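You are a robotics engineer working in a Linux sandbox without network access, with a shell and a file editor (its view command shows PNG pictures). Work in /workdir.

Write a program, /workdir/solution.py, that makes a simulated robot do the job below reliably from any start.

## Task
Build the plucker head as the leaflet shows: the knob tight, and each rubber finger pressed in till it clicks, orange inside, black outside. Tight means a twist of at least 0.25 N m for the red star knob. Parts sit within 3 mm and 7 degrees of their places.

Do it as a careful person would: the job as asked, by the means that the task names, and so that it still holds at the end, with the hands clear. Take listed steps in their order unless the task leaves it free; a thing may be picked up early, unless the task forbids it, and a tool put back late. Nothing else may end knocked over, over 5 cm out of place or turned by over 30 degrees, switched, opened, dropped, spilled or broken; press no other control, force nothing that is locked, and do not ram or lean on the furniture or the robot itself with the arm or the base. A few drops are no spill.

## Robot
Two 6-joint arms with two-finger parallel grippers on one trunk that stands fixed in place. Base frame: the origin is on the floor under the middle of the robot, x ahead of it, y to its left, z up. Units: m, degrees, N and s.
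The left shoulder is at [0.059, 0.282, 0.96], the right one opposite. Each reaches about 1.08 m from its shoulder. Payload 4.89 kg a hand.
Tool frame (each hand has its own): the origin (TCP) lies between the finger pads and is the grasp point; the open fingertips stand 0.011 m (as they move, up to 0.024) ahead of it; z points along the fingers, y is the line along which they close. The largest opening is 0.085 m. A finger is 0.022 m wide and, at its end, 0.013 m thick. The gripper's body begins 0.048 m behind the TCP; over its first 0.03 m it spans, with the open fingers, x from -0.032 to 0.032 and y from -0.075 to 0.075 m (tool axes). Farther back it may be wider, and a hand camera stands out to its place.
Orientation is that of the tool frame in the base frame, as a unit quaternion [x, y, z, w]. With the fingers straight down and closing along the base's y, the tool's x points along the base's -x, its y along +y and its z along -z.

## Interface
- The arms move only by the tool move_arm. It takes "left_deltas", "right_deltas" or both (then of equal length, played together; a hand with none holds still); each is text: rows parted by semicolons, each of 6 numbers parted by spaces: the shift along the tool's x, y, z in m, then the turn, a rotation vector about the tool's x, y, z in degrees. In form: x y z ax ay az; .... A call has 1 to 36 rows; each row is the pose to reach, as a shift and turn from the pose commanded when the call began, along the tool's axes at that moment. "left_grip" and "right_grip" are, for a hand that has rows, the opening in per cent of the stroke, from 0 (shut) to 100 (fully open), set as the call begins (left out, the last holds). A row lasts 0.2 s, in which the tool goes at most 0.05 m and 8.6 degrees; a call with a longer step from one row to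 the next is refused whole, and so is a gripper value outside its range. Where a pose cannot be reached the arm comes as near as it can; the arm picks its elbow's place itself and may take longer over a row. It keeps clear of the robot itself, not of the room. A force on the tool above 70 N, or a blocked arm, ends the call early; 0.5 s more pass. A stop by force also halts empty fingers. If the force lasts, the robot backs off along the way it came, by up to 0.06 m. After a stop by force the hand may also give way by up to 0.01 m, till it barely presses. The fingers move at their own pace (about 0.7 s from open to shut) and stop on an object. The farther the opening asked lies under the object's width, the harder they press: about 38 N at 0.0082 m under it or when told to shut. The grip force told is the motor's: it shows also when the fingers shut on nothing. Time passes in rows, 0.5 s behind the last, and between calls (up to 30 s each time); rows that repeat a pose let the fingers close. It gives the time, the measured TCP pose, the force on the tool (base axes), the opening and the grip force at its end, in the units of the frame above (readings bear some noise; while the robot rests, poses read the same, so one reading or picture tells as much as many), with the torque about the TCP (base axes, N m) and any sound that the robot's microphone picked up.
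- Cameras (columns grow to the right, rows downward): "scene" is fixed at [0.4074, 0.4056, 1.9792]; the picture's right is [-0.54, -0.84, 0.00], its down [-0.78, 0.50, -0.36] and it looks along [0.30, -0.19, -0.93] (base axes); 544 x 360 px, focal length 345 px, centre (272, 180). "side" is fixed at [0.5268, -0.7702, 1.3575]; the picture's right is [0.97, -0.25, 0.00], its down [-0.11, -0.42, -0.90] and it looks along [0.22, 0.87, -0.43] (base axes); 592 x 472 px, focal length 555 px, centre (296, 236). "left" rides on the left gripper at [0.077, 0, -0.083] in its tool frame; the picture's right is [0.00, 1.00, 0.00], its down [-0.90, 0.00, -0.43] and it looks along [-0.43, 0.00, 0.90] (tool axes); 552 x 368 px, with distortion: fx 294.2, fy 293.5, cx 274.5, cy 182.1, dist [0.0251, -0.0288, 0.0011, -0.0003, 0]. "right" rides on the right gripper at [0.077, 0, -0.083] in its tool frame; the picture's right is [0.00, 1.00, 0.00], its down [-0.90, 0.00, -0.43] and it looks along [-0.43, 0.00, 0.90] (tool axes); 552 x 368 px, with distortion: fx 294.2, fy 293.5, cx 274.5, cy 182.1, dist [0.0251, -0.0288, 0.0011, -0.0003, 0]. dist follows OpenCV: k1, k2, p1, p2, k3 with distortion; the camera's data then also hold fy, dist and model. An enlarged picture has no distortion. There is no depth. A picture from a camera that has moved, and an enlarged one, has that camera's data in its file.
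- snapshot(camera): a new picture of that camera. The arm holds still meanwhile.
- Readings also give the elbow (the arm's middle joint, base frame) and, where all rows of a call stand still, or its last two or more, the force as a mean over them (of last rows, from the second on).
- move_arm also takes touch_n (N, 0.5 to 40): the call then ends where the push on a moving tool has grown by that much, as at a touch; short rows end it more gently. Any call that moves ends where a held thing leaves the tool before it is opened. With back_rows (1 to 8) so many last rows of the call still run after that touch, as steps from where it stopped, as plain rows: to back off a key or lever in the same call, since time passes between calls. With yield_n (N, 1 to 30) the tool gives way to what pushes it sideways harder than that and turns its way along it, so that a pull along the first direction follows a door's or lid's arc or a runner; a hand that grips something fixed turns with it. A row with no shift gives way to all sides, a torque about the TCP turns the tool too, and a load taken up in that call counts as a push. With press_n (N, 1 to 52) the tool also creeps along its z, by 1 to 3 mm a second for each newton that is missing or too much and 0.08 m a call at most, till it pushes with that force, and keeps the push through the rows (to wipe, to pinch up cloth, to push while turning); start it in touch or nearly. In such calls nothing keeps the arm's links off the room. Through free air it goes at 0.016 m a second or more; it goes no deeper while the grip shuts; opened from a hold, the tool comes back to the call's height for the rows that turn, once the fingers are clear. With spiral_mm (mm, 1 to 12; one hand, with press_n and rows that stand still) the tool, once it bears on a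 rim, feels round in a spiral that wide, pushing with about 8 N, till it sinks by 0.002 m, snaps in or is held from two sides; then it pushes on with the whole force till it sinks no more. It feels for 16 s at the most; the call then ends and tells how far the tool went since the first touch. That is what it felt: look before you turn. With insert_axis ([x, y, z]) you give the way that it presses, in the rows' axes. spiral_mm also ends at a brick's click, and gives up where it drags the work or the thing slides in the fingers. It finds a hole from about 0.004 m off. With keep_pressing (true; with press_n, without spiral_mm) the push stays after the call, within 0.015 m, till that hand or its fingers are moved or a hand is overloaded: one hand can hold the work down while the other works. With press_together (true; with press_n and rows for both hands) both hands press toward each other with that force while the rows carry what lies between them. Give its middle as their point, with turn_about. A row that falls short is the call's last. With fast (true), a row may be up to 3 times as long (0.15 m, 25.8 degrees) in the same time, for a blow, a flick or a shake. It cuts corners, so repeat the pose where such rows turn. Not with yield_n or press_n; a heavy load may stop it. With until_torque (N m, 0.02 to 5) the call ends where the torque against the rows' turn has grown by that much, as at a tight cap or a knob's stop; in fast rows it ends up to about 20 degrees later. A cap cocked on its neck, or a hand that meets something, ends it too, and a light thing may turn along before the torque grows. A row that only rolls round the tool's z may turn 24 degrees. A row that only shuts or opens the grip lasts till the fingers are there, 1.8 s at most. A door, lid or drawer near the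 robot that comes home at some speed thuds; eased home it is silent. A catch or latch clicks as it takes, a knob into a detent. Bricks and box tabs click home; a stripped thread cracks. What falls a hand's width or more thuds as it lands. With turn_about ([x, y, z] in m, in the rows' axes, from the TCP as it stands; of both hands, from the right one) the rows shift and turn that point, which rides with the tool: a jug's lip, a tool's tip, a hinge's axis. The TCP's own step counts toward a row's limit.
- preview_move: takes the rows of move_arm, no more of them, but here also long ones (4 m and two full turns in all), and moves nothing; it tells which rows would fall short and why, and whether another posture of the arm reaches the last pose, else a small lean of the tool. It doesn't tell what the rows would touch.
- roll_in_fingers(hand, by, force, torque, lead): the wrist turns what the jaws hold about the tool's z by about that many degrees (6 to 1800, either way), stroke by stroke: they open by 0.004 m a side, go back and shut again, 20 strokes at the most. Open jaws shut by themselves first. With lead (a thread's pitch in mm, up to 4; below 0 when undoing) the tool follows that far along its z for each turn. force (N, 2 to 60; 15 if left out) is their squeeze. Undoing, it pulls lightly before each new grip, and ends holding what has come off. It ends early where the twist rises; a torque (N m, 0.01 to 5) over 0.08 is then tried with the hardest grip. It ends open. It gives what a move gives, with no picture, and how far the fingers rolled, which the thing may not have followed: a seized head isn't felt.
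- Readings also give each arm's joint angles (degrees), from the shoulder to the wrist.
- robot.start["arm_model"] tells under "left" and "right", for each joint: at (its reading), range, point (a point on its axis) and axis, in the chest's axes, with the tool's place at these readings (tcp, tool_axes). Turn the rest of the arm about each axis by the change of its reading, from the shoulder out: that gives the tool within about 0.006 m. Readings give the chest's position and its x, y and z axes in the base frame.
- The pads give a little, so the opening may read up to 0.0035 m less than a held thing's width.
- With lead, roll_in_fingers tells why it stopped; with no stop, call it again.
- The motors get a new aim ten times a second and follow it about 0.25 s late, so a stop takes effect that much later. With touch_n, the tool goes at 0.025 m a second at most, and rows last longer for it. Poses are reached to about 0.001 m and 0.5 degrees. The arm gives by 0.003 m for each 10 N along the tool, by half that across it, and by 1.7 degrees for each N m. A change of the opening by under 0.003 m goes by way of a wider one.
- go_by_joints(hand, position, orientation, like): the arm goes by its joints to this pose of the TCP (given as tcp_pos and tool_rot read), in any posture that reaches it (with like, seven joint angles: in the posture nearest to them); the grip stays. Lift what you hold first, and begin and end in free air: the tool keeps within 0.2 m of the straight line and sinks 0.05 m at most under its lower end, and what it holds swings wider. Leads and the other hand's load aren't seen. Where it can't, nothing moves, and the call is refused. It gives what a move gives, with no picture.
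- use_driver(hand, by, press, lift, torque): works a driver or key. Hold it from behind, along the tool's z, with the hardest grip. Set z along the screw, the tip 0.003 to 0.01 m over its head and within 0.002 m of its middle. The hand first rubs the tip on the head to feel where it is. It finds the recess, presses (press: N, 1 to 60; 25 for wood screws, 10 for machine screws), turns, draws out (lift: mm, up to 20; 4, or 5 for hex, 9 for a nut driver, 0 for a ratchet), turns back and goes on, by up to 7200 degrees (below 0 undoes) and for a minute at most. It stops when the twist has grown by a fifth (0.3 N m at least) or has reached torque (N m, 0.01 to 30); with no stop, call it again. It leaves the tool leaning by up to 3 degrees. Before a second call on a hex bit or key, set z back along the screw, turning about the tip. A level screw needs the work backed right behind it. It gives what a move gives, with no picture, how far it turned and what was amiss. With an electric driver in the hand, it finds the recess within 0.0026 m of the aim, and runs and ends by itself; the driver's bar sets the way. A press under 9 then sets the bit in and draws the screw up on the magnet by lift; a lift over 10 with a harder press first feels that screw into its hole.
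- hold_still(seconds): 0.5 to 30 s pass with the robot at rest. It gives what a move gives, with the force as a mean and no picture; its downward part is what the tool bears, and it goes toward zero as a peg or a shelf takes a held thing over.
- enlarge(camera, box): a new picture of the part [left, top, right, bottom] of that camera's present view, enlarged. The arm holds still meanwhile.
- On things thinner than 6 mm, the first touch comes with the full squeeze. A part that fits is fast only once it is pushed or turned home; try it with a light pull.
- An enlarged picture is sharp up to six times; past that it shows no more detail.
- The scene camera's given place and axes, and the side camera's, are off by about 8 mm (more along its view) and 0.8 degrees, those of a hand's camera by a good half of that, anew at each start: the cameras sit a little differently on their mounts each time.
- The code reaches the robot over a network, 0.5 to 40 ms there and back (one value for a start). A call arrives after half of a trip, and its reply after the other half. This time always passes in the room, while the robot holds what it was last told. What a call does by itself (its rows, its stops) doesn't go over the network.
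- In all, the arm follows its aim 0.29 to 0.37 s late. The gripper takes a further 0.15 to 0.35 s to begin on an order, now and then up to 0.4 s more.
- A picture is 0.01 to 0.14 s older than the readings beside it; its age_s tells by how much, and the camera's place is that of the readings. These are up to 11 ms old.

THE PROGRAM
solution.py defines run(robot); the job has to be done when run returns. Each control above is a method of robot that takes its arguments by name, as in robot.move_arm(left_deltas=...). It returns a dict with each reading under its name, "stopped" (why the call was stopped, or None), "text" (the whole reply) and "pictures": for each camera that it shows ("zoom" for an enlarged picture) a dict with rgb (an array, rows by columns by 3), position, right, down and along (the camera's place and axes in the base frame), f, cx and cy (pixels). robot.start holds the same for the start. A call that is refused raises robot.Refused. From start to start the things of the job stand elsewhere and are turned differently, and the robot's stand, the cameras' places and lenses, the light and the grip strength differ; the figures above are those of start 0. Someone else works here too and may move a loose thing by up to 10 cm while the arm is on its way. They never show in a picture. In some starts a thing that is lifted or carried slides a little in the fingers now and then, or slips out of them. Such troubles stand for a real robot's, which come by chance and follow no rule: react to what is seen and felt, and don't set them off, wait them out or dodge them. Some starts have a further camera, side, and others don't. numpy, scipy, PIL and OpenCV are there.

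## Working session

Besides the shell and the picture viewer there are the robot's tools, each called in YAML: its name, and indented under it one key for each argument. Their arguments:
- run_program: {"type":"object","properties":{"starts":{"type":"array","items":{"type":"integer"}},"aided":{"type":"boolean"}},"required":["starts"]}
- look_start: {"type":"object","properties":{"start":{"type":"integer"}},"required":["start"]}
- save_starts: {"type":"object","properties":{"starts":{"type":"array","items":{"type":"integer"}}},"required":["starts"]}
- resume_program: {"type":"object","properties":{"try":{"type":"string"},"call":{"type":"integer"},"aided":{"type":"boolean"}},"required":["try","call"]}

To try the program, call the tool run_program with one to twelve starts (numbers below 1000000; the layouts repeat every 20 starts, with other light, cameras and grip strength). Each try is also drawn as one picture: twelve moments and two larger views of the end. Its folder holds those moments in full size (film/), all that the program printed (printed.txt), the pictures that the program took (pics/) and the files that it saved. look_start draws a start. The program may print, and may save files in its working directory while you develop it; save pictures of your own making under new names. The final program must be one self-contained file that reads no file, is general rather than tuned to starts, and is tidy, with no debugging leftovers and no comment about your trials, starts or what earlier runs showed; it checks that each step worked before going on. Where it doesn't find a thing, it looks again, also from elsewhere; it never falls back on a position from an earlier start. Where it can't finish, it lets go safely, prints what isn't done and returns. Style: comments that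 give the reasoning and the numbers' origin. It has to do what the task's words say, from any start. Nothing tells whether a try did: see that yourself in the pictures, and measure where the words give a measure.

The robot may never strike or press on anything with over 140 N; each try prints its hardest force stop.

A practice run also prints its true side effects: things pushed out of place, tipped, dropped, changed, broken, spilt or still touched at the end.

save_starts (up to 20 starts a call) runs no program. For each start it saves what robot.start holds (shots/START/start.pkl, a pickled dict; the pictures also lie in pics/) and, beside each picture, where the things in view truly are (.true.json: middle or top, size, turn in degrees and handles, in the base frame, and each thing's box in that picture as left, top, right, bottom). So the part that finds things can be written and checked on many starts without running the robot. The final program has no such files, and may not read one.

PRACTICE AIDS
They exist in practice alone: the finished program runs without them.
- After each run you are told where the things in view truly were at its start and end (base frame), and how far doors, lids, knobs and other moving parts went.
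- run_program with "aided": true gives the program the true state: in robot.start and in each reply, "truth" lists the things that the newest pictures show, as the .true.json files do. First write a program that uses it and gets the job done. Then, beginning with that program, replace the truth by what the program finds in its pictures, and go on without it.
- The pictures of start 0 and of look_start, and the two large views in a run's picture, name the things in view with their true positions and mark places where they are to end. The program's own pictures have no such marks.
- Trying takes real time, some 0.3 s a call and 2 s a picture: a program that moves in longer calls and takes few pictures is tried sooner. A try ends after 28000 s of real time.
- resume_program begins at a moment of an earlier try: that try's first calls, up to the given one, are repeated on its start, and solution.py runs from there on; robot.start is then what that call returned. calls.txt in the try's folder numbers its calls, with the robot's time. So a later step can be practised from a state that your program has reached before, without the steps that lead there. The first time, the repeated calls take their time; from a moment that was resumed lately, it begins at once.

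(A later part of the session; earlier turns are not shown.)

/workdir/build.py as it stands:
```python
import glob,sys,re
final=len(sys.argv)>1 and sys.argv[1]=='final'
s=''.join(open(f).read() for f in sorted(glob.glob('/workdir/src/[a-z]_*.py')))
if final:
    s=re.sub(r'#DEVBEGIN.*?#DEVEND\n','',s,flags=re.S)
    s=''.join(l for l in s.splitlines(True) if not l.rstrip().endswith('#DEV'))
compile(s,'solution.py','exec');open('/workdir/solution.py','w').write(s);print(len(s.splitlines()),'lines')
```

run_program:
  starts: [10,1,7,13]
  aided: true

```text
start 10: the program ran to its end; ended at 507 s after 197 calls; force stops 0; side effects: none; picture: runs/041_start10/film.png
truly, at the start (base frame, m): plucker hub middle [0.704, -0.01, 0.891], turned -78.0 degrees; blue seal ring middle [0.776, 0.464, 0.846], turned -126.0 degrees; white finger plate middle [0.832, 0.275, 0.859], turned -70.0 degrees; brass washer middle [0.62, 0.211, 0.844], turned 152.0 degrees; red star knob middle [0.687, 0.193, 0.854], turned -90.0 degrees; black rubber finger middle [0.697, -0.231, 0.894], turned -78.0 degrees; black rubber finger middle [0.839, -0.464, 0.888], turned 39.0 degrees; black rubber finger middle [0.638, -0.397, 0.888], turned -17.0 degrees; black rubber finger middle [0.765, -0.142, 0.888], turned 64.0 degrees; black rubber finger middle [0.934, -0.336, 0.855], turned -76.0 degrees; black rubber finger middle [0.847, -0.074, 0.888], turned -56.0 degrees; black rubber finger middle [0.83, -0.264, 0.894], turned -78.0 degrees; black rubber finger middle [0.894, -0.148, 0.859], turned 115.0 degrees; orange rubber finger middle [0.624, -0.222, 0.888], turned -80.0 degrees; orange rubber finger middle [0.847, 0.061, 0.888], turned -98.0 degrees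; orange rubber finger middle [0.63, -0.323, 0.888], turned 155.0 degrees
truly, at the end (base frame, m): plucker hub middle [0.704, -0.01, 0.891], turned -78.0 degrees; blue seal ring middle [0.704, -0.01, 0.882], turned 168.0 degrees; white finger plate middle [0.704, -0.01, 0.903], turned -77.0 degrees; brass washer middle [0.703, -0.01, 0.923], turned 130.0 degrees; red star knob middle [0.704, -0.01, 0.938], turned -127.0 degrees; black rubber finger middle [0.697, -0.231, 0.894], turned -78.0 degrees; black rubber finger middle [0.839, -0.464, 0.888], turned 39.0 degrees; black rubber finger middle [0.638, -0.397, 0.888], turned -17.0 degrees; black rubber finger middle [0.765, -0.142, 0.888], turned 64.0 degrees; black rubber finger middle [0.934, -0.336, 0.855], turned -76.0 degrees; black rubber finger middle [0.847, -0.074, 0.888], turned -56.0 degrees; black rubber finger middle [0.83, -0.264, 0.894], turned -78.0 degrees; black rubber finger middle [0.894, -0.148, 0.859], turned 115.0 degrees; orange rubber finger middle [0.624, -0.222, 0.888], turned -80.0 degrees; orange rubber finger middle [0.847, 0.061, 0.888], turned -98.0 degrees; orange rubber finger middle [0.63, -0.323, 0.888], turned 155.0 degrees
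knob knob [704.3 -10.4 928. ] tilt 0.3 yaw 118.8
opening 0.0409 grip 31.3 undo [0.09, 0.04, 0.1, 0.15, 0.13, -0.12, -0.01, 0.04, -0.16, -0.09, -0.44, -0.44, -0.46, -0.43, -0.25, -0.43]
0.7 the twist at the wrist rose to the torque asked for ['fingers rolled: 6.0', 'strokes: 2']
0.9  ['fingers rolled: 120.0', 'strokes: 2']
1.2  ['fingers rolled: 120.0', 'strokes: 2']
The plucker head is built.

start 1: the program ran to its end; ended at 475 s after 194 calls; force stops 0; side effects: none; picture: runs/041_start1/film.png
truly, at the start (base frame, m): plucker hub middle [0.73, 0.073, 0.891], turned -93.0 degrees; blue seal ring middle [0.687, 0.46, 0.85], turned -90.0 degrees; white finger plate middle [0.832, 0.375, 0.859], turned -70.0 degrees; brass washer middle [0.628, 0.368, 0.844], turned -127.0 degrees; red star knob middle [0.653, 0.226, 0.853], turned -38.0 degrees; black rubber finger middle [0.858, -0.017, 0.888], turned 137.0 degrees; black rubber finger middle [0.637, -0.243, 0.888], turned -113.0 degrees; black rubber finger middle [0.642, -0.347, 0.888], turned -161.0 degrees; black rubber finger middle [0.785, -0.369, 0.888], turned -24.0 degrees; black rubber finger middle [0.762, -0.31, 0.894], turned -90.0 degrees; black rubber finger middle [0.632, -0.079, 0.888], turned 79.0 degrees; black rubber finger middle [0.824, -0.19, 0.894], turned -90.0 degrees; black rubber finger middle [0.709, -0.076, 0.888], turned 6.0 degrees; orange rubber finger middle [0.835, -0.386, 0.888], turned -86.0 degrees; orange rubber finger middle [0.772, -0.075, 0.888], turned -137.0 degrees; orange rubber finger middle [0.762, -0.25, 0.894], turned -90.0 degrees
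truly, at the end (base frame, m): plucker hub middle [0.73, 0.073, 0.891], turned -93.0 degrees; blue seal ring middle [0.729, 0.074, 0.882], turned -144.0 degrees; white finger plate middle [0.729, 0.073, 0.903], turned -93.0 degrees; brass washer middle [0.73, 0.073, 0.923], turned -142.0 degrees; red star knob middle [0.73, 0.073, 0.938], turned -77.0 degrees; black rubber finger middle [0.858, -0.017, 0.888], turned 137.0 degrees; black rubber finger middle [0.637, -0.243, 0.888], turned -113.0 degrees; black rubber finger middle [0.642, -0.347, 0.888], turned -161.0 degrees; black rubber finger middle [0.785, -0.369, 0.888], turned -24.0 degrees; black rubber finger middle [0.762, -0.31, 0.894], turned -90.0 degrees; black rubber finger middle [0.632, -0.079, 0.888], turned 79.0 degrees; black rubber finger middle [0.824, -0.19, 0.894], turned -90.0 degrees; black rubber finger middle [0.709, -0.076, 0.888], turned 6.0 degrees; orange rubber finger middle [0.835, -0.386, 0.888], turned -86.0 degrees; orange rubber finger middle [0.772, -0.075, 0.888], turned -137.0 degrees; orange rubber finger middle [0.762, -0.25, 0.894], turned -90.0 degrees
knob knob [729.3  73.1 927.4] tilt 0.4 yaw 46.3
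opening 0.0402 grip 31.0 undo [0.02, -0.16, -0.29, -0.14, -0.35, -0.19, -0.16, -0.2, -0.09, 0.0, -0.25, 0.02, 0.09, 0.04, -0.28, -0.52]
0.7 the twist at the wrist rose to the torque asked for ['fingers rolled: 0.0', 'strokes: 2']
0.9  ['fingers rolled: 120.0', 'strokes: 2']
1.2  ['fingers rolled: 120.0', 'strokes: 2']
The plucker head is built.

start 7: the program ran to its end; ended at 477 s after 195 calls; force stops 0; side effects: none; picture: runs/041_start7/film.png
truly, at the start (base frame, m): plucker hub middle [0.79, 0.1, 0.891], turned 166.0 degrees; blue seal ring middle [0.687, 0.46, 0.85], turned -90.0 degrees; white finger plate middle [0.832, 0.375, 0.859], turned -70.0 degrees; brass washer middle [0.638, 0.527, 0.844], turned -176.0 degrees; red star knob middle [0.687, 0.293, 0.854], turned -90.0 degrees; black rubber finger middle [0.802, -0.429, 0.888], turned 123.0 degrees; black rubber finger middle [0.905, -0.14, 0.87], turned 36.0 degrees; black rubber finger middle [0.703, -0.379, 0.888], turned 71.0 degrees; black rubber finger middle [0.842, -0.05, 0.888], turned 19.0 degrees; black rubber finger middle [0.624, -0.015, 0.888], turned -116.0 degrees; black rubber finger middle [0.623, -0.132, 0.888], turned -119.0 degrees; black rubber finger middle [0.773, -0.076, 0.888], turned 159.0 degrees; black rubber finger middle [0.625, -0.31, 0.888], turned 7.0 degrees; orange rubber finger middle [0.627, 0.101, 0.888], turned 36.0 degrees; orange rubber finger middle [0.678, -0.06, 0.888], turned 54.0 degrees; orange rubber finger middle [0.665, -0.437, 0.888], turned 89.0 degrees
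truly, at the end (base frame, m): plucker hub middle [0.79, 0.1, 0.891], turned 166.0 degrees; blue seal ring middle [0.791, 0.099, 0.882], turned -149.0 degrees; white finger plate middle [0.791, 0.099, 0.903], turned -103.0 degrees; brass washer middle [0.789, 0.1, 0.923], turned -161.0 degrees; red star knob middle [0.79, 0.1, 0.938], turned -152.0 degrees; black rubber finger middle [0.802, -0.429, 0.888], turned 123.0 degrees; black rubber finger middle [0.905, -0.14, 0.87], turned 36.0 degrees; black rubber finger middle [0.703, -0.379, 0.888], turned 71.0 degrees; black rubber finger middle [0.842, -0.05, 0.888], turned 19.0 degrees; black rubber finger middle [0.624, -0.015, 0.888], turned -116.0 degrees; black rubber finger middle [0.623, -0.132, 0.888], turned -119.0 degrees; black rubber finger middle [0.773, -0.076, 0.888], turned 159.0 degrees; black rubber finger middle [0.625, -0.31, 0.888], turned 7.0 degrees; orange rubber finger middle [0.627, 0.101, 0.888], turned 36.0 degrees; orange rubber finger middle [0.678, -0.06, 0.888], turned 54.0 degrees; orange rubber finger middle [0.665, -0.437, 0.888], turned 89.0 degrees
knob knob [789.6 100.2 927.5] tilt 0.7 yaw 37.9
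opening 0.041 grip 27.0 undo [0.17, 0.13, 0.0, 0.16, 0.03, -0.03, 0.13, 0.06, -0.13, -0.14, -0.09, -0.07, -0.35, -0.36, -0.42, -0.21]
0.7 the twist at the wrist rose to the torque asked for ['fingers rolled: 10.0', 'strokes: 2']
0.9 the twist at the wrist rose to the torque asked for ['fingers rolled: 10.0', 'strokes: 2']
1.2  ['fingers rolled: 120.0', 'strokes: 2']
The plucker head is built.

start 13: the program ran to its end; ended at 486 s after 197 calls; force stops 0; side effects: none; picture: runs/041_start13/film.png
truly, at the start (base frame, m): plucker hub middle [0.819, 0.093, 0.891], turned 81.0 degrees; blue seal ring middle [0.725, 0.489, 0.85], turned -92.0 degrees; white finger plate middle [0.867, 0.399, 0.859], turned -72.0 degrees; brass washer middle [0.719, 0.404, 0.848], turned -92.0 degrees; red star knob middle [0.676, 0.199, 0.85], turned 82.0 degrees; black rubber finger middle [0.672, -0.265, 0.888], turned 3.0 degrees; black rubber finger middle [0.679, -0.206, 0.888], turned 120.0 degrees; black rubber finger middle [0.945, -0.129, 0.882], turned 41.0 degrees; black rubber finger middle [0.765, -0.389, 0.888], turned 129.0 degrees; black rubber finger middle [0.726, -0.062, 0.888], turned 20.0 degrees; black rubber finger middle [0.674, -0.039, 0.888], turned 166.0 degrees; black rubber finger middle [0.812, -0.034, 0.888], turned 160.0 degrees; black rubber finger middle [0.874, -0.25, 0.894], turned -90.0 degrees; orange rubber finger middle [0.689, 0.089, 0.888], turned -68.0 degrees; orange rubber finger middle [0.703, -0.389, 0.888], turned 172.0 degrees; orange rubber finger middle [0.675, -0.137, 0.888], turned 66.0 degrees
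truly, at the end (base frame, m): plucker hub middle [0.819, 0.093, 0.891], turned 81.0 degrees; blue seal ring middle [0.819, 0.094, 0.882], turned -137.0 degrees; white finger plate middle [0.818, 0.094, 0.903], turned -99.0 degrees; brass washer middle [0.818, 0.094, 0.923], turned -120.0 degrees; red star knob middle [0.819, 0.093, 0.938], turned 38.0 degrees; black rubber finger middle [0.672, -0.265, 0.888], turned 3.0 degrees; black rubber finger middle [0.679, -0.206, 0.888], turned 120.0 degrees; black rubber finger middle [0.945, -0.129, 0.882], turned 41.0 degrees; black rubber finger middle [0.765, -0.389, 0.888], turned 129.0 degrees; black rubber finger middle [0.726, -0.062, 0.888], turned 20.0 degrees; black rubber finger middle [0.674, -0.039, 0.888], turned 166.0 degrees; black rubber finger middle [0.812, -0.034, 0.888], turned 160.0 degrees; black rubber finger middle [0.874, -0.25, 0.894], turned -90.0 degrees; orange rubber finger middle [0.689, 0.089, 0.888], turned -68.0 degrees; orange rubber finger middle [0.703, -0.389, 0.888], turned 172.0 degrees; orange rubber finger middle [0.675, -0.137, 0.888], turned 66.0 degrees
knob knob [818.8  93.9 927. ] tilt 0.3 yaw 39.8
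opening 0.0412 grip 24.4 undo [-0.03, 0.05, -0.03, -0.03, 0.02, 0.02, 0.09, 0.0, 0.06, 0.24, -0.15, -0.25, -0.29, -0.26, -0.3, -0.27]
0.7 the twist at the wrist rose to the torque asked for ['fingers rolled: 7.0', 'strokes: 2']
0.9  ['fingers rolled: 120.0', 'strokes: 2']
1.2  ['fingers rolled: 120.0', 'strokes: 2']
The plucker head is built.
```

```bash
cd /workdir; python3 build.py; rm -rf runs/041_*/pics runs/041_*/film
```

```text
1668 lines
```

run_program:
  starts: [100,102,104,105,107,108,110,111,113,115,116,117]

```text
start 100: the program ran to its end; ended at 1144 s after 559 calls; force stops 0; side effects: none; picture: runs/042_start100/film.png
truly, at the start (base frame, m): plucker hub middle [0.814, 0.19, 0.891], turned 112.0 degrees; blue seal ring middle [0.727, 0.67, 0.846], turned -47.0 degrees; white finger plate middle [0.882, 0.475, 0.859], turned -70.0 degrees; brass washer middle [0.722, 0.556, 0.848], turned 77.0 degrees; red star knob middle [0.737, 0.393, 0.854], turned -90.0 degrees; black rubber finger middle [0.795, -0.284, 0.888], turned 65.0 degrees; black rubber finger middle [0.676, -0.164, 0.888], turned 71.0 degrees; black rubber finger middle [0.75, -0.21, 0.894], turned -90.0 degrees; black rubber finger middle [0.8, 0.037, 0.888], turned -143.0 degrees; black rubber finger middle [0.849, -0.345, 0.888], turned -151.0 degrees; black rubber finger middle [0.874, -0.03, 0.894], turned -90.0 degrees; black rubber finger middle [0.699, 0.05, 0.888], turned 68.0 degrees; black rubber finger middle [0.675, -0.048, 0.888], turned 144.0 degrees; orange rubber finger middle [0.876, 0.052, 0.888], turned -21.0 degrees; orange rubber finger middle [0.812, -0.03, 0.894], turned -90.0 degrees; orange rubber finger middle [0.751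, -0.151, 0.894], turned -74.0 degrees
truly, at the end (base frame, m): plucker hub middle [0.814, 0.19, 0.891], turned 112.0 degrees; blue seal ring middle [0.814, 0.19, 0.882], turned -83.0 degrees; white finger plate middle [0.814, 0.19, 0.903], turned -68.0 degrees; brass washer middle [0.814, 0.19, 0.923], turned 69.0 degrees; red star knob middle [0.814, 0.19, 0.938], turned -128.0 degrees; black rubber finger middle [0.76, 0.136, 0.939], turned 82.0 degrees; black rubber finger middle [0.891, 0.19, 0.939], turned 82.0 degrees; black rubber finger middle [0.737, 0.19, 0.939], turned -26.0 degrees; black rubber finger middle [0.869, 0.244, 0.939], turned -75.0 degrees; black rubber finger middle [0.814, 0.113, 0.939], turned -108.0 degrees; black rubber finger middle [0.869, 0.135, 0.939], turned -83.0 degrees; black rubber finger middle [0.76, 0.245, 0.939], turned 98.0 degrees; black rubber finger middle [0.815, 0.267, 0.939], turned -156.0 degrees; orange rubber finger middle [0.857, 0.207, 0.939], turned -14.0 degrees; orange rubber finger middle [0.797, 0.233, 0.939], turned -67.0 degrees; orange rubber finger middle [0.832, 0.147, 0.939], turned -51.0 degrees
the black part left the left hand
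the black part left the right hand
the black finger slides in the jaws
The plucker head is built.

start 102: the program ran to its end; ended at 1094 s after 434 calls; force stops 0; side effects: none; picture: runs/042_start102/film.png
truly, at the start (base frame, m): plucker hub middle [0.806, 0.169, 0.891], turned 86.0 degrees; blue seal ring middle [0.736, 0.593, 0.846], turned -84.0 degrees; white finger plate middle [0.816, 0.418, 0.859], turned -71.0 degrees; brass washer middle [0.668, 0.421, 0.848], turned -91.0 degrees; red star knob middle [0.637, 0.197, 0.85], turned 18.0 degrees; black rubber finger middle [0.639, -0.192, 0.888], turned 132.0 degrees; black rubber finger middle [0.818, -0.384, 0.888], turned -94.0 degrees; black rubber finger middle [0.674, -0.338, 0.888], turned -19.0 degrees; black rubber finger middle [0.842, 0.051, 0.888], turned -49.0 degrees; black rubber finger middle [0.744, -0.02, 0.888], turned 107.0 degrees; black rubber finger middle [0.641, -0.254, 0.888], turned -144.0 degrees; black rubber finger middle [0.739, -0.336, 0.888], turned -177.0 degrees; black rubber finger middle [0.91, -0.147, 0.855], turned 55.0 degrees; orange rubber finger middle [0.812, -0.002, 0.888], turned -70.0 degrees; orange rubber finger middle [0.638, 0.071, 0.888], turned -159.0 degrees; orange rubber finger middle [0.782, -0.315, 0.888], turned 8.0 degrees
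truly, at the end (base frame, m): plucker hub middle [0.805, 0.169, 0.891], turned 85.0 degrees; blue seal ring middle [0.805, 0.169, 0.882], turned -160.0 degrees; white finger plate middle [0.804, 0.168, 0.903], turned -95.0 degrees; brass washer middle [0.805, 0.169, 0.923], turned -108.0 degrees; red star knob middle [0.805, 0.169, 0.938], turned -19.0 degrees; black rubber finger middle [0.873, 0.133, 0.939], turned 125.0 degrees; black rubber finger middle [0.731, 0.145, 0.939], turned -56.0 degrees; black rubber finger middle [0.736, 0.203, 0.939], turned 4.0 degrees; black rubber finger middle [0.769, 0.1, 0.939], turned -79.0 degrees; black rubber finger middle [0.84, 0.237, 0.939], turned 144.0 degrees; black rubber finger middle [0.878, 0.192, 0.939], turned -62.0 degrees; black rubber finger middle [0.781, 0.241, 0.939], turned -162.0 degrees; black rubber finger middle [0.828, 0.095, 0.939], turned -139.0 degrees; orange rubber finger middle [0.85, 0.164, 0.939], turned -55.0 degrees; orange rubber finger middle [0.808, 0.214, 0.939], turned -144.0 degrees; orange rubber finger middle [0.759, 0.172, 0.939], turned 46.0 degrees
The plucker head is built.

start 104: the program ran to its end; ended at 939 s after 472 calls; force stops 0; side effects: none; picture: runs/042_start104/film.png
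truly, at the start (base frame, m): plucker hub middle [0.757, 0.173, 0.891], turned 97.0 degrees; blue seal ring middle [0.687, 0.56, 0.85], turned -90.0 degrees; white finger plate middle [0.832, 0.475, 0.859], turned -70.0 degrees; brass washer middle [0.629, 0.399, 0.844], turned 13.0 degrees; red star knob middle [0.668, 0.482, 0.855], turned 5.0 degrees; black rubber finger middle [0.7, -0.03, 0.894], turned -90.0 degrees; black rubber finger middle [0.748, -0.288, 0.888], turned -42.0 degrees; black rubber finger middle [0.824, 0.051, 0.888], turned 103.0 degrees; black rubber finger middle [0.905, -0.065, 0.87], turned -87.0 degrees; black rubber finger middle [0.655, -0.296, 0.888], turned 43.0 degrees; black rubber finger middle [0.629, -0.104, 0.888], turned -93.0 degrees; black rubber finger middle [0.762, -0.03, 0.894], turned -124.0 degrees; black rubber finger middle [0.629, -0.156, 0.888], turned -174.0 degrees; orange rubber finger middle [0.633, 0.061, 0.888], turned 42.0 degrees; orange rubber finger middle [0.701, -0.21, 0.894], turned -125.0 degrees; orange rubber finger middle [0.827, -0.329, 0.888], turned 3.0 degrees
truly, at the end (base frame, m): plucker hub middle [0.757, 0.173, 0.891], turned 97.0 degrees; blue seal ring middle [0.757, 0.173, 0.882], turned -136.0 degrees; white finger plate middle [0.757, 0.172, 0.903], turned -83.0 degrees; brass washer middle [0.757, 0.172, 0.923], turned 37.0 degrees; red star knob middle [0.757, 0.173, 0.938], turned -56.0 degrees; black rubber finger middle [0.824, 0.21, 0.939], turned -44.0 degrees; black rubber finger middle [0.69, 0.134, 0.939], turned -12.0 degrees; black rubber finger middle [0.682, 0.193, 0.939], turned 58.0 degrees; black rubber finger middle [0.777, 0.246, 0.939], turned -21.0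 degrees; black rubber finger middle [0.736, 0.098, 0.939], turned 65.0 degrees; black rubber finger middle [0.719, 0.239, 0.939], turned -68.0 degrees; black rubber finger middle [0.831, 0.152, 0.939], turned -117.0 degrees; black rubber finger middle [0.795, 0.105, 0.939], turned -144.0 degrees; orange rubber finger middle [0.802, 0.178, 0.939], turned 57.0 degrees; orange rubber finger middle [0.762, 0.127, 0.939], turned -95.0 degrees; orange rubber finger middle [0.711, 0.167, 0.939], turned 33.0 degrees
the washer part left the left hand
The plucker head is built.

start 105: the program ran to its end; ended at 921 s after 446 calls; force stops 0; side effects: none; picture: runs/042_start105/film.png
truly, at the start (base frame, m): plucker hub middle [0.779, 0.113, 0.891], turned -174.0 degrees; blue seal ring middle [0.7, 0.63, 0.846], turned 146.0 degrees; white finger plate middle [0.882, 0.425, 0.859], turned -70.0 degrees; brass washer middle [0.681, 0.274, 0.844], turned 169.0 degrees; red star knob middle [0.907, 0.219, 0.85], turned -85.0 degrees; black rubber finger middle [0.676, -0.245, 0.888], turned 139.0 degrees; black rubber finger middle [0.96, -0.158, 0.855], turned 88.0 degrees; black rubber finger middle [0.674, -0.162, 0.888], turned -123.0 degrees; black rubber finger middle [0.812, -0.14, 0.894], turned -90.0 degrees; black rubber finger middle [0.795, -0.358, 0.888], turned 92.0 degrees; black rubber finger middle [0.826, 0.248, 0.888], turned -107.0 degrees; black rubber finger middle [0.905, 0.017, 0.888], turned -8.0 degrees; black rubber finger middle [0.809, -0.011, 0.888], turned 15.0 degrees; orange rubber finger middle [0.738, -0.382, 0.888], turned -99.0 degrees; orange rubber finger middle [0.904, 0.139, 0.888], turned 95.0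 degrees; orange rubber finger middle [0.712, -0.332, 0.888], turned 119.0 degrees
truly, at the end (base frame, m): plucker hub middle [0.779, 0.112, 0.891], turned -174.0 degrees; blue seal ring middle [0.779, 0.112, 0.882], turned 101.0 degrees; white finger plate middle [0.779, 0.113, 0.903], turned -84.0 degrees; brass washer middle [0.778, 0.112, 0.923], turned 139.0 degrees; red star knob middle [0.779, 0.112, 0.938], turned -175.0 degrees; black rubber finger middle [0.846, 0.15, 0.939], turned -131.0 degrees; black rubber finger middle [0.801, 0.187, 0.939], turned -162.0 degrees; black rubber finger middle [0.853, 0.091, 0.939], turned -122.0 degrees; black rubber finger middle [0.816, 0.045, 0.939], turned -90.0 degrees; black rubber finger middle [0.711, 0.076, 0.939], turned 137.0 degrees; black rubber finger middle [0.742, 0.18, 0.939], turned -145.0 degrees; black rubber finger middle [0.757, 0.039, 0.939], turned -1.0 degrees; black rubber finger middle [0.705, 0.135, 0.939], turned -67.0 degrees; orange rubber finger middle [0.733, 0.108, 0.939], turned -61.0 degrees; orange rubber finger middle [0.825, 0.118, 0.939], turned 95.0 degrees; orange rubber finger middle [0.784, 0.067, 0.939], turned 157.0 degrees
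The plucker head is built.

start 107: the program ran to its end; ended at 1051 s after 496 calls; force stops 0; side effects: none; picture: runs/042_start107/film.png
truly, at the start (base frame, m): plucker hub middle [0.79, 0.1, 0.891], turned 166.0 degrees; blue seal ring middle [0.687, 0.46, 0.85], turned -90.0 degrees; white finger plate middle [0.832, 0.375, 0.859], turned -70.0 degrees; brass washer middle [0.638, 0.527, 0.844], turned -176.0 degrees; red star knob middle [0.687, 0.293, 0.854], turned -90.0 degrees; black rubber finger middle [0.802, -0.429, 0.888], turned 123.0 degrees; black rubber finger middle [0.905, -0.14, 0.87], turned 36.0 degrees; black rubber finger middle [0.703, -0.379, 0.888], turned 71.0 degrees; black rubber finger middle [0.842, -0.05, 0.888], turned 19.0 degrees; black rubber finger middle [0.624, -0.015, 0.888], turned -116.0 degrees; black rubber finger middle [0.623, -0.132, 0.888], turned -119.0 degrees; black rubber finger middle [0.773, -0.076, 0.888], turned 159.0 degrees; black rubber finger middle [0.625, -0.31, 0.888], turned 7.0 degrees; orange rubber finger middle [0.627, 0.101, 0.888], turned 36.0 degrees; orange rubber finger middle [0.678, -0.06, 0.888], turned 54.0 degrees; orange rubber finger middle [0.665, -0.437, 0.888], turned 89.0 degrees
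truly, at the end (base frame, m): plucker hub middle [0.79, 0.1, 0.891], turned 166.0 degrees; blue seal ring middle [0.791, 0.099, 0.882], turned -67.0 degrees; white finger plate middle [0.79, 0.1, 0.903], turned -104.0 degrees; brass washer middle [0.79, 0.1, 0.923], turned -169.0 degrees; red star knob middle [0.79, 0.1, 0.938], turned -141.0 degrees; black rubber finger middle [0.745, 0.038, 0.939], turned 168.0 degrees; black rubber finger middle [0.728, 0.145, 0.939], turned -29.0 degrees; black rubber finger middle [0.714, 0.088, 0.939], turned 108.0 degrees; black rubber finger middle [0.867, 0.111, 0.939], turned 55.0 degrees; black rubber finger middle [0.779, 0.176, 0.939], turned -108.0 degrees; black rubber finger middle [0.836, 0.162, 0.939], turned -89.0 degrees; black rubber finger middle [0.802, 0.024, 0.939], turned 152.0 degrees; black rubber finger middle [0.853, 0.054, 0.939], turned -15.0 degrees; orange rubber finger middle [0.746, 0.111, 0.939], turned 36.0 degrees; orange rubber finger middle [0.835, 0.089, 0.939], turned 69.0 degrees; orange rubber finger middle [0.78, 0.055, 0.939], turned 127.0 degrees
The plucker head is built.

start 108: the program ran to its end; ended at 922 s after 418 calls; force stops 0; side effects: none; picture: runs/042_start108/film.png
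truly, at the start (base frame, m): plucker hub middle [0.795, 0.002, 0.891], turned 0.0 degrees; blue seal ring middle [0.687, 0.41, 0.85], turned -90.0 degrees; white finger plate middle [0.832, 0.325, 0.859], turned -70.0 degrees; brass washer middle [0.626, 0.292, 0.844], turned 61.0 degrees; red star knob middle [0.661, 0.129, 0.85], turned 170.0 degrees; black rubber finger middle [0.744, -0.115, 0.888], turned -173.0 degrees; black rubber finger middle [0.68, -0.116, 0.888], turned -132.0 degrees; black rubber finger middle [0.639, -0.254, 0.888], turned -57.0 degrees; black rubber finger middle [0.762, -0.24, 0.894], turned -90.0 degrees; black rubber finger middle [0.847, -0.425, 0.888], turned 146.0 degrees; black rubber finger middle [0.824, -0.18, 0.894], turned -90.0 degrees; black rubber finger middle [0.701, -0.18, 0.894], turned 41.0 degrees; black rubber finger middle [0.791, -0.418, 0.888], turned 114.0 degrees; orange rubber finger middle [0.641, 0.027, 0.888], turned -101.0 degrees; orange rubber finger middle [0.856, -0.112, 0.888], turned 0.0 degrees; orange rubber finger middle [0.788, -0.478, 0.888], turned -154.0 degrees
truly, at the end (base frame, m): plucker hub middle [0.794, 0.002, 0.891], turned 0.0 degrees; blue seal ring middle [0.794, 0.002, 0.882], turned -159.0 degrees; white finger plate middle [0.794, 0.002, 0.903], turned -90.0 degrees; brass washer middle [0.795, 0.002, 0.923], turned 39.0 degrees; red star knob middle [0.794, 0.002, 0.938], turned 135.0 degrees; black rubber finger middle [0.824, 0.073, 0.939], turned -150.0 degrees; black rubber finger middle [0.765, 0.073, 0.939], turned -110.0 degrees; black rubber finger middle [0.865, -0.027, 0.939], turned -64.0 degrees; black rubber finger middle [0.723, -0.027, 0.939],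 turned -52.0 degrees; black rubber finger middle [0.723, 0.032, 0.939], turned 132.0 degrees; black rubber finger middle [0.823, -0.069, 0.939], turned -120.0 degrees; black rubber finger middle [0.865, 0.031, 0.939], turned 86.0 degrees; black rubber finger middle [0.764, -0.069, 0.939], turned 137.0 degrees; orange rubber finger middle [0.794, 0.048, 0.939], turned -101.0 degrees; orange rubber finger middle [0.84, 0.002, 0.939], turned 37.0 degrees; orange rubber finger middle [0.794, -0.044, 0.939], turned -124.0 degrees
The plucker head is built.

start 110: the program ran to its end; ended at 965 s after 505 calls; force stops 0; side effects: none; picture: runs/042_start110/film.png
truly, at the start (base frame, m): plucker hub middle [0.704, -0.01, 0.891], turned -78.0 degrees; blue seal ring middle [0.776, 0.464, 0.846], turned -126.0 degrees; white finger plate middle [0.832, 0.275, 0.859], turned -70.0 degrees; brass washer middle [0.62, 0.211, 0.844], turned 152.0 degrees; red star knob middle [0.687, 0.193, 0.854], turned -90.0 degrees; black rubber finger middle [0.697, -0.231, 0.894], turned -78.0 degrees; black rubber finger middle [0.839, -0.464, 0.888], turned 39.0 degrees; black rubber finger middle [0.638, -0.397, 0.888], turned -17.0 degrees; black rubber finger middle [0.765, -0.142, 0.888], turned 64.0 degrees; black rubber finger middle [0.934, -0.336, 0.855], turned -76.0 degrees; black rubber finger middle [0.847, -0.074, 0.888], turned -56.0 degrees; black rubber finger middle [0.83, -0.264, 0.894], turned -78.0 degrees; black rubber finger middle [0.894, -0.148, 0.859], turned 115.0 degrees; orange rubber finger middle [0.624, -0.222, 0.888], turned -80.0 degrees; orange rubber finger middle [0.847, 0.061, 0.888], turned -98.0 degrees; orange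 rubber finger middle [0.63, -0.323, 0.888], turned 155.0 degrees
truly, at the end (base frame, m): plucker hub middle [0.704, -0.01, 0.891], turned -78.0 degrees; blue seal ring middle [0.704, -0.009, 0.882], turned -163.0 degrees; white finger plate middle [0.705, -0.01, 0.903], turned -78.0 degrees; brass washer middle [0.703, -0.01, 0.923], turned 141.0 degrees; red star knob middle [0.704, -0.01, 0.938], turned -144.0 degrees; black rubber finger middle [0.691, -0.086, 0.939], turned -63.0 degrees; black rubber finger middle [0.641, -0.054, 0.939], turned 84.0 degrees; black rubber finger middle [0.749, -0.073, 0.939], turned -3.0 degrees; black rubber finger middle [0.66, 0.053, 0.939], turned 57.0 degrees; black rubber finger middle [0.78, -0.023, 0.939], turned -44.0 degrees; black rubber finger middle [0.768, 0.034, 0.939], turned -19.0 degrees; black rubber finger middle [0.718, 0.066, 0.939], turned -48.0 degrees; black rubber finger middle [0.629, 0.003, 0.939], turned 134.0 degrees; orange rubber finger middle [0.66, -0.02, 0.939], turned -66.0 degrees; orange rubber finger middle [0.749, 0.0, 0.939], turned -79.0 degrees; orange rubber finger middle [0.695, 0.035, 0.939], turned 178.0 degrees
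the orange finger slides in the jaws
The plucker head is built.

start 111: the program ran to its end; ended at 1063 s after 682 calls; force stops 0; side effects: none; picture: runs/042_start111/film.png
truly, at the start (base frame, m): plucker hub middle [0.838, 0.138, 0.891], turned 82.0 degrees; blue seal ring middle [0.737, 0.51, 0.85], turned -90.0 degrees; white finger plate middle [0.882, 0.425, 0.859], turned -70.0 degrees; brass washer middle [0.897, 0.622, 0.844], turned 30.0 degrees; red star knob middle [0.682, 0.351, 0.853], turned -166.0 degrees; black rubber finger middle [0.689, 0.024, 0.888], turned 178.0 degrees; black rubber finger middle [0.68, -0.169, 0.888], turned -122.0 degrees; black rubber finger middle [0.679, -0.277, 0.888], turned 15.0 degrees; black rubber finger middle [0.96, -0.279, 0.855], turned 102.0 degrees; black rubber finger middle [0.888, -0.337, 0.888], turned -98.0 degrees; black rubber finger middle [0.689, -0.353, 0.888], turned 96.0 degrees; black rubber finger middle [0.874, -0.14, 0.894], turned -90.0 degrees; black rubber finger middle [0.915, 0.004, 0.854], turned -22.0 degrees; orange rubber finger middle [0.825, -0.395, 0.888], turned 109.0 degrees; orange rubber finger middle [0.835, -0.014, 0.888], turned -80.0 degrees; orange rubber finger middle [0.678, -0.082, 0.888], turned 107.0 degrees
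truly, at the end (base frame, m): plucker hub middle [0.835, 0.139, 0.891], turned 82.0 degrees; blue seal ring middle [0.835, 0.139, 0.882], turned -53.0 degrees; white finger plate middle [0.835, 0.139, 0.904], turned -98.0 degrees; brass washer middle [0.835, 0.138, 0.923], turned 0.0 degrees; red star knob middle [0.835, 0.139, 0.945], turned -174.0 degrees; black rubber finger middle [0.689, 0.024, 0.888], turned 178.0 degrees; black rubber finger middle [0.68, -0.169, 0.888], turned -122.0 degrees; black rubber finger middle [0.679, -0.277, 0.888], turned 15.0 degrees; black rubber finger middle [0.96, -0.279, 0.855], turned 102.0 degrees; black rubber finger middle [0.888, -0.337, 0.888], turned -98.0 degrees; black rubber finger middle [0.689, -0.353, 0.888], turned 96.0 degrees; black rubber finger middle [0.874, -0.14, 0.894], turned -90.0 degrees; black rubber finger middle [0.915, 0.004, 0.854], turned -22.0 degrees; orange rubber finger middle [0.825, -0.395, 0.888], turned 109.0 degrees; orange rubber finger middle [0.835, -0.014, 0.888], turned -80.0 degrees; orange rubber finger middle [0.678, -0.082, 0.888], turned 107.0 degrees
the knob is not on its seat
something came up with the knob part
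the knob is not on its seat
something came up with the knob part
the knob is not on its seat
the knob is not on its seat
the knob is not on its seat
the knob is not on its seat
Giving up after 8 tries. Not done: knob, 4 orange finger(s), 8 black finger(s)

start 113: the program ran to its end; ended at 910 s after 434 calls; force stops 0; side effects: none; picture: runs/042_start113/film.png
truly, at the start (base frame, m): plucker hub middle [0.819, 0.093, 0.891], turned 81.0 degrees; blue seal ring middle [0.725, 0.489, 0.85], turned -92.0 degrees; white finger plate middle [0.867, 0.399, 0.859], turned -72.0 degrees; brass washer middle [0.719, 0.404, 0.848], turned -92.0 degrees; red star knob middle [0.676, 0.199, 0.85], turned 82.0 degrees; black rubber finger middle [0.672, -0.265, 0.888], turned 3.0 degrees; black rubber finger middle [0.679, -0.206, 0.888], turned 120.0 degrees; black rubber finger middle [0.945, -0.129, 0.882], turned 41.0 degrees; black rubber finger middle [0.765, -0.389, 0.888], turned 129.0 degrees; black rubber finger middle [0.726, -0.062, 0.888], turned 20.0 degrees; black rubber finger middle [0.674, -0.039, 0.888], turned 166.0 degrees; black rubber finger middle [0.812, -0.034, 0.888], turned 160.0 degrees; black rubber finger middle [0.874, -0.25, 0.894], turned -90.0 degrees; orange rubber finger middle [0.689, 0.089, 0.888], turned -68.0 degrees; orange rubber finger middle [0.703, -0.389, 0.888], turned 172.0 degrees; orange rubber finger middle [0.675, -0.137, 0.888], turned 66.0 degrees
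truly, at the end (base frame, m): plucker hub middle [0.819, 0.093, 0.891], turned 81.0 degrees; blue seal ring middle [0.819, 0.094, 0.882], turned -148.0 degrees; white finger plate middle [0.818, 0.094, 0.903], turned -100.0 degrees; brass washer middle [0.819, 0.094, 0.923], turned -114.0 degrees; red star knob middle [0.819, 0.093, 0.938], turned 46.0 degrees; black rubber finger middle [0.884, 0.053, 0.939], turned 3.0 degrees; black rubber finger middle [0.835, 0.019, 0.939], turned 123.0 degrees; black rubber finger middle [0.753, 0.135, 0.939], turned 6.0 degrees; black rubber finger middle [0.777, 0.029, 0.939], turned 169.0 degrees; black rubber finger middle [0.859, 0.159, 0.939], turned 65.0 degrees; black rubber finger middle [0.801, 0.169, 0.939], turned -179.0 degrees; black rubber finger middle [0.893, 0.111, 0.939], turned 171.0 degrees; black rubber finger middle [0.743, 0.077, 0.939], turned -60.0 degrees; orange rubber finger middle [0.826, 0.139, 0.939], turned -49.0 degrees; orange rubber finger middle [0.811, 0.049, 0.939], turned -151.0 degrees; orange rubber finger middle [0.864, 0.086, 0.939], turned 81.0 degrees
The plucker head is built.

start 115: the program ran to its end; ended at 996 s after 468 calls; force stops 0; side effects: none; picture: runs/042_start115/film.png
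truly, at the start (base frame, m): plucker hub middle [0.784, 0.104, 0.891], turned -118.0 degrees; blue seal ring middle [0.737, 0.46, 0.85], turned -90.0 degrees; white finger plate middle [0.882, 0.375, 0.859], turned -70.0 degrees; brass washer middle [0.677, 0.385, 0.844], turned -30.0 degrees; red star knob middle [0.737, 0.293, 0.854], turned -90.0 degrees; black rubber finger middle [0.75, -0.13, 0.894], turned -90.0 degrees; black rubber finger middle [0.678, -0.093, 0.888], turned 83.0 degrees; black rubber finger middle [0.692, -0.194, 0.888], turned -144.0 degrees; black rubber finger middle [0.759, -0.061, 0.888], turned -75.0 degrees; black rubber finger middle [0.897, -0.423, 0.851], turned 156.0 degrees; black rubber finger middle [0.874, -0.13, 0.894], turned -90.0 degrees; black rubber finger middle [0.827, -0.426, 0.851], turned -4.0 degrees; black rubber finger middle [0.75, -0.389, 0.888], turned 109.0 degrees; orange rubber finger middle [0.693, -0.343, 0.888], turned 2.0 degrees; orange rubber finger middle [0.895, -0.049, 0.888], turned -146.0 degrees; orange rubber finger middle [0.674, -0.253, 0.888], turned 67.0 degrees
truly, at the end (base frame, m): plucker hub middle [0.784, 0.105, 0.891], turned -118.0 degrees; blue seal ring middle [0.784, 0.104, 0.882], turned -59.0 degrees; white finger plate middle [0.785, 0.104, 0.903], turned -118.0 degrees; brass washer middle [0.784, 0.104, 0.923], turned -45.0 degrees; red star knob middle [0.784, 0.105, 0.938], turned -130.0 degrees; black rubber finger middle [0.834, 0.045, 0.939], turned -135.0 degrees; black rubber finger middle [0.777, 0.028, 0.939], turned 68.0 degrees; black rubber finger middle [0.861, 0.096, 0.939], turned -84.0 degrees; black rubber finger middle [0.844, 0.153, 0.939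], turned -52.0 degrees; black rubber finger middle [0.736, 0.164, 0.939], turned -55.0 degrees; black rubber finger middle [0.708, 0.112, 0.939], turned -67.0 degrees; black rubber finger middle [0.793, 0.181, 0.939], turned 108.0 degrees; black rubber finger middle [0.725, 0.056, 0.939], turned 139.0 degrees; orange rubber finger middle [0.744, 0.126, 0.939], turned 39.0 degrees; orange rubber finger middle [0.825, 0.082, 0.939], turned -137.0 degrees; orange rubber finger middle [0.763, 0.064, 0.939], turned 90.0 degrees
the knob part is not where it was seen
The plucker head is built.

start 116: the program ran to its end; ended at 928 s after 439 calls; force stops 0; side effects: none; picture: runs/042_start116/film.png
truly, at the start (base frame, m): plucker hub middle [0.84, 0.114, 0.891], turned -104.0 degrees; blue seal ring middle [0.787, 0.46, 0.85], turned -90.0 degrees; white finger plate middle [0.932, 0.375, 0.859], turned -70.0 degrees; brass washer middle [0.802, 0.578, 0.844], turned 2.0 degrees; red star knob middle [0.733, 0.276, 0.853], turned -121.0 degrees; black rubber finger middle [0.748, -0.365, 0.888], turned -32.0 degrees; black rubber finger middle [0.876, -0.387, 0.888], turned -172.0 degrees; black rubber finger middle [0.741, -0.033, 0.888], turned -82.0 degrees; black rubber finger middle [0.725, -0.141, 0.888], turned -36.0 degrees; black rubber finger middle [0.736, -0.289, 0.888], turned 42.0 degrees; black rubber finger middle [0.832, -0.033, 0.888], turned 107.0 degrees; black rubber finger middle [0.931, -0.026, 0.888], turned -89.0 degrees; black rubber finger middle [0.924, -0.25, 0.894], turned -90.0 degrees; orange rubber finger middle [0.743, -0.228, 0.888], turned 20.0 degrees; orange rubber finger middle [0.944, -0.406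, 0.888], turned 15.0 degrees; orange rubber finger middle [0.801, -0.383, 0.888], turned 155.0 degrees
truly, at the end (base frame, m): plucker hub middle [0.839, 0.115, 0.891], turned -104.0 degrees; blue seal ring middle [0.84, 0.115, 0.882], turned -143.0 degrees; white finger plate middle [0.839, 0.115, 0.903], turned -104.0 degrees; brass washer middle [0.839, 0.115, 0.923], turned -77.0 degrees; red star knob middle [0.839, 0.115, 0.938], turned -174.0 degrees; black rubber finger middle [0.793, 0.053, 0.939], turned 13.0 degrees; black rubber finger middle [0.763, 0.103, 0.939], turned -135.0 degrees; black rubber finger middle [0.828, 0.191, 0.939], turned -81.0 degrees; black rubber finger middle [0.885, 0.177, 0.939], turned 25.0 degrees; black rubber finger middle [0.915, 0.126, 0.939], turned 124.0 degrees; black rubber finger middle [0.901, 0.069, 0.939], turned 48.0 degrees; black rubber finger middle [0.777, 0.161, 0.939], turned -104.0 degrees; black rubber finger middle [0.85, 0.039, 0.939], turned 0.0 degrees; orange rubber finger middle [0.85, 0.159, 0.939], turned 73.0 degrees; orange rubber finger middle [0.828, 0.07, 0.939], turned 53.0 degrees; orange rubber finger middle [0.794, 0.126, 0.939], turned -160.0 degrees
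the washer part left the left hand
The plucker head is built.

start 117: the program ran to its end; ended at 1053 s after 516 calls; force stops 0; side effects: none; picture: runs/042_start117/film.png
truly, at the start (base frame, m): plucker hub middle [0.905, 0.212, 0.891], turned 110.0 degrees; blue seal ring middle [0.791, 0.559, 0.85], turned -91.0 degrees; white finger plate middle [0.933, 0.47, 0.859], turned -71.0 degrees; brass washer middle [0.863, 0.682, 0.844], turned -155.0 degrees; red star knob middle [0.768, 0.411, 0.855], turned -104.0 degrees; black rubber finger middle [0.8, -0.03, 0.894], turned -90.0 degrees; black rubber finger middle [0.739, -0.018, 0.888], turned -160.0 degrees; black rubber finger middle [0.785, 0.041, 0.888], turned -7.0 degrees; black rubber finger middle [0.875, 0.04, 0.888], turned -179.0 degrees; black rubber finger middle [0.912, -0.294, 0.889], turned -170.0 degrees; black rubber finger middle [0.742, -0.085, 0.888], turned -52.0 degrees; black rubber finger middle [0.922, 0.061, 0.888], turned -98.0 degrees; black rubber finger middle [0.808, -0.288, 0.888], turned -145.0 degrees; orange rubber finger middle [0.725, -0.147, 0.888], turned 173.0 degrees; orange rubber finger middle [0.739, -0.285, 0.888], turned 58.0 degrees; orange rubber finger middle [0.725, -0.199, 0.888], turned -146.0 degrees
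truly, at the end (base frame, m): plucker hub middle [0.905, 0.212, 0.891], turned 110.0 degrees; blue seal ring middle [0.904, 0.212, 0.882], turned -122.0 degrees; white finger plate middle [0.905, 0.212, 0.903], turned -70.0 degrees; brass washer middle [0.904, 0.212, 0.923], turned 167.0 degrees; red star knob middle [0.905, 0.212, 0.938], turned 142.0 degrees; black rubber finger middle [0.909, 0.289, 0.939], turned -22.0 degrees; black rubber finger middle [0.853, 0.269, 0.939], turned -138.0 degrees; black rubber finger middle [0.828, 0.215, 0.939], turned -7.0 degrees; black rubber finger middle [0.982, 0.208, 0.939], turned 166.0 degrees; black rubber finger middle [0.901, 0.135, 0.939], turned -109.0 degrees; black rubber finger middle [0.956, 0.155, 0.939], turned -22.0 degrees; black rubber finger middle [0.962, 0.263, 0.939], turned -142.0 degrees; black rubber finger middle [0.848, 0.16, 0.939], turned -100.0 degrees; orange rubber finger middle [0.889, 0.255, 0.939], turned -157.0 degrees; orange rubber finger middle [0.948, 0.227, 0.939], turned 95.0 degrees; orange rubber finger middle [0.92, 0.168, 0.939], turned -124.0 degrees
the left arm cannot reach the place of the orange part
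The plucker head is built.
```

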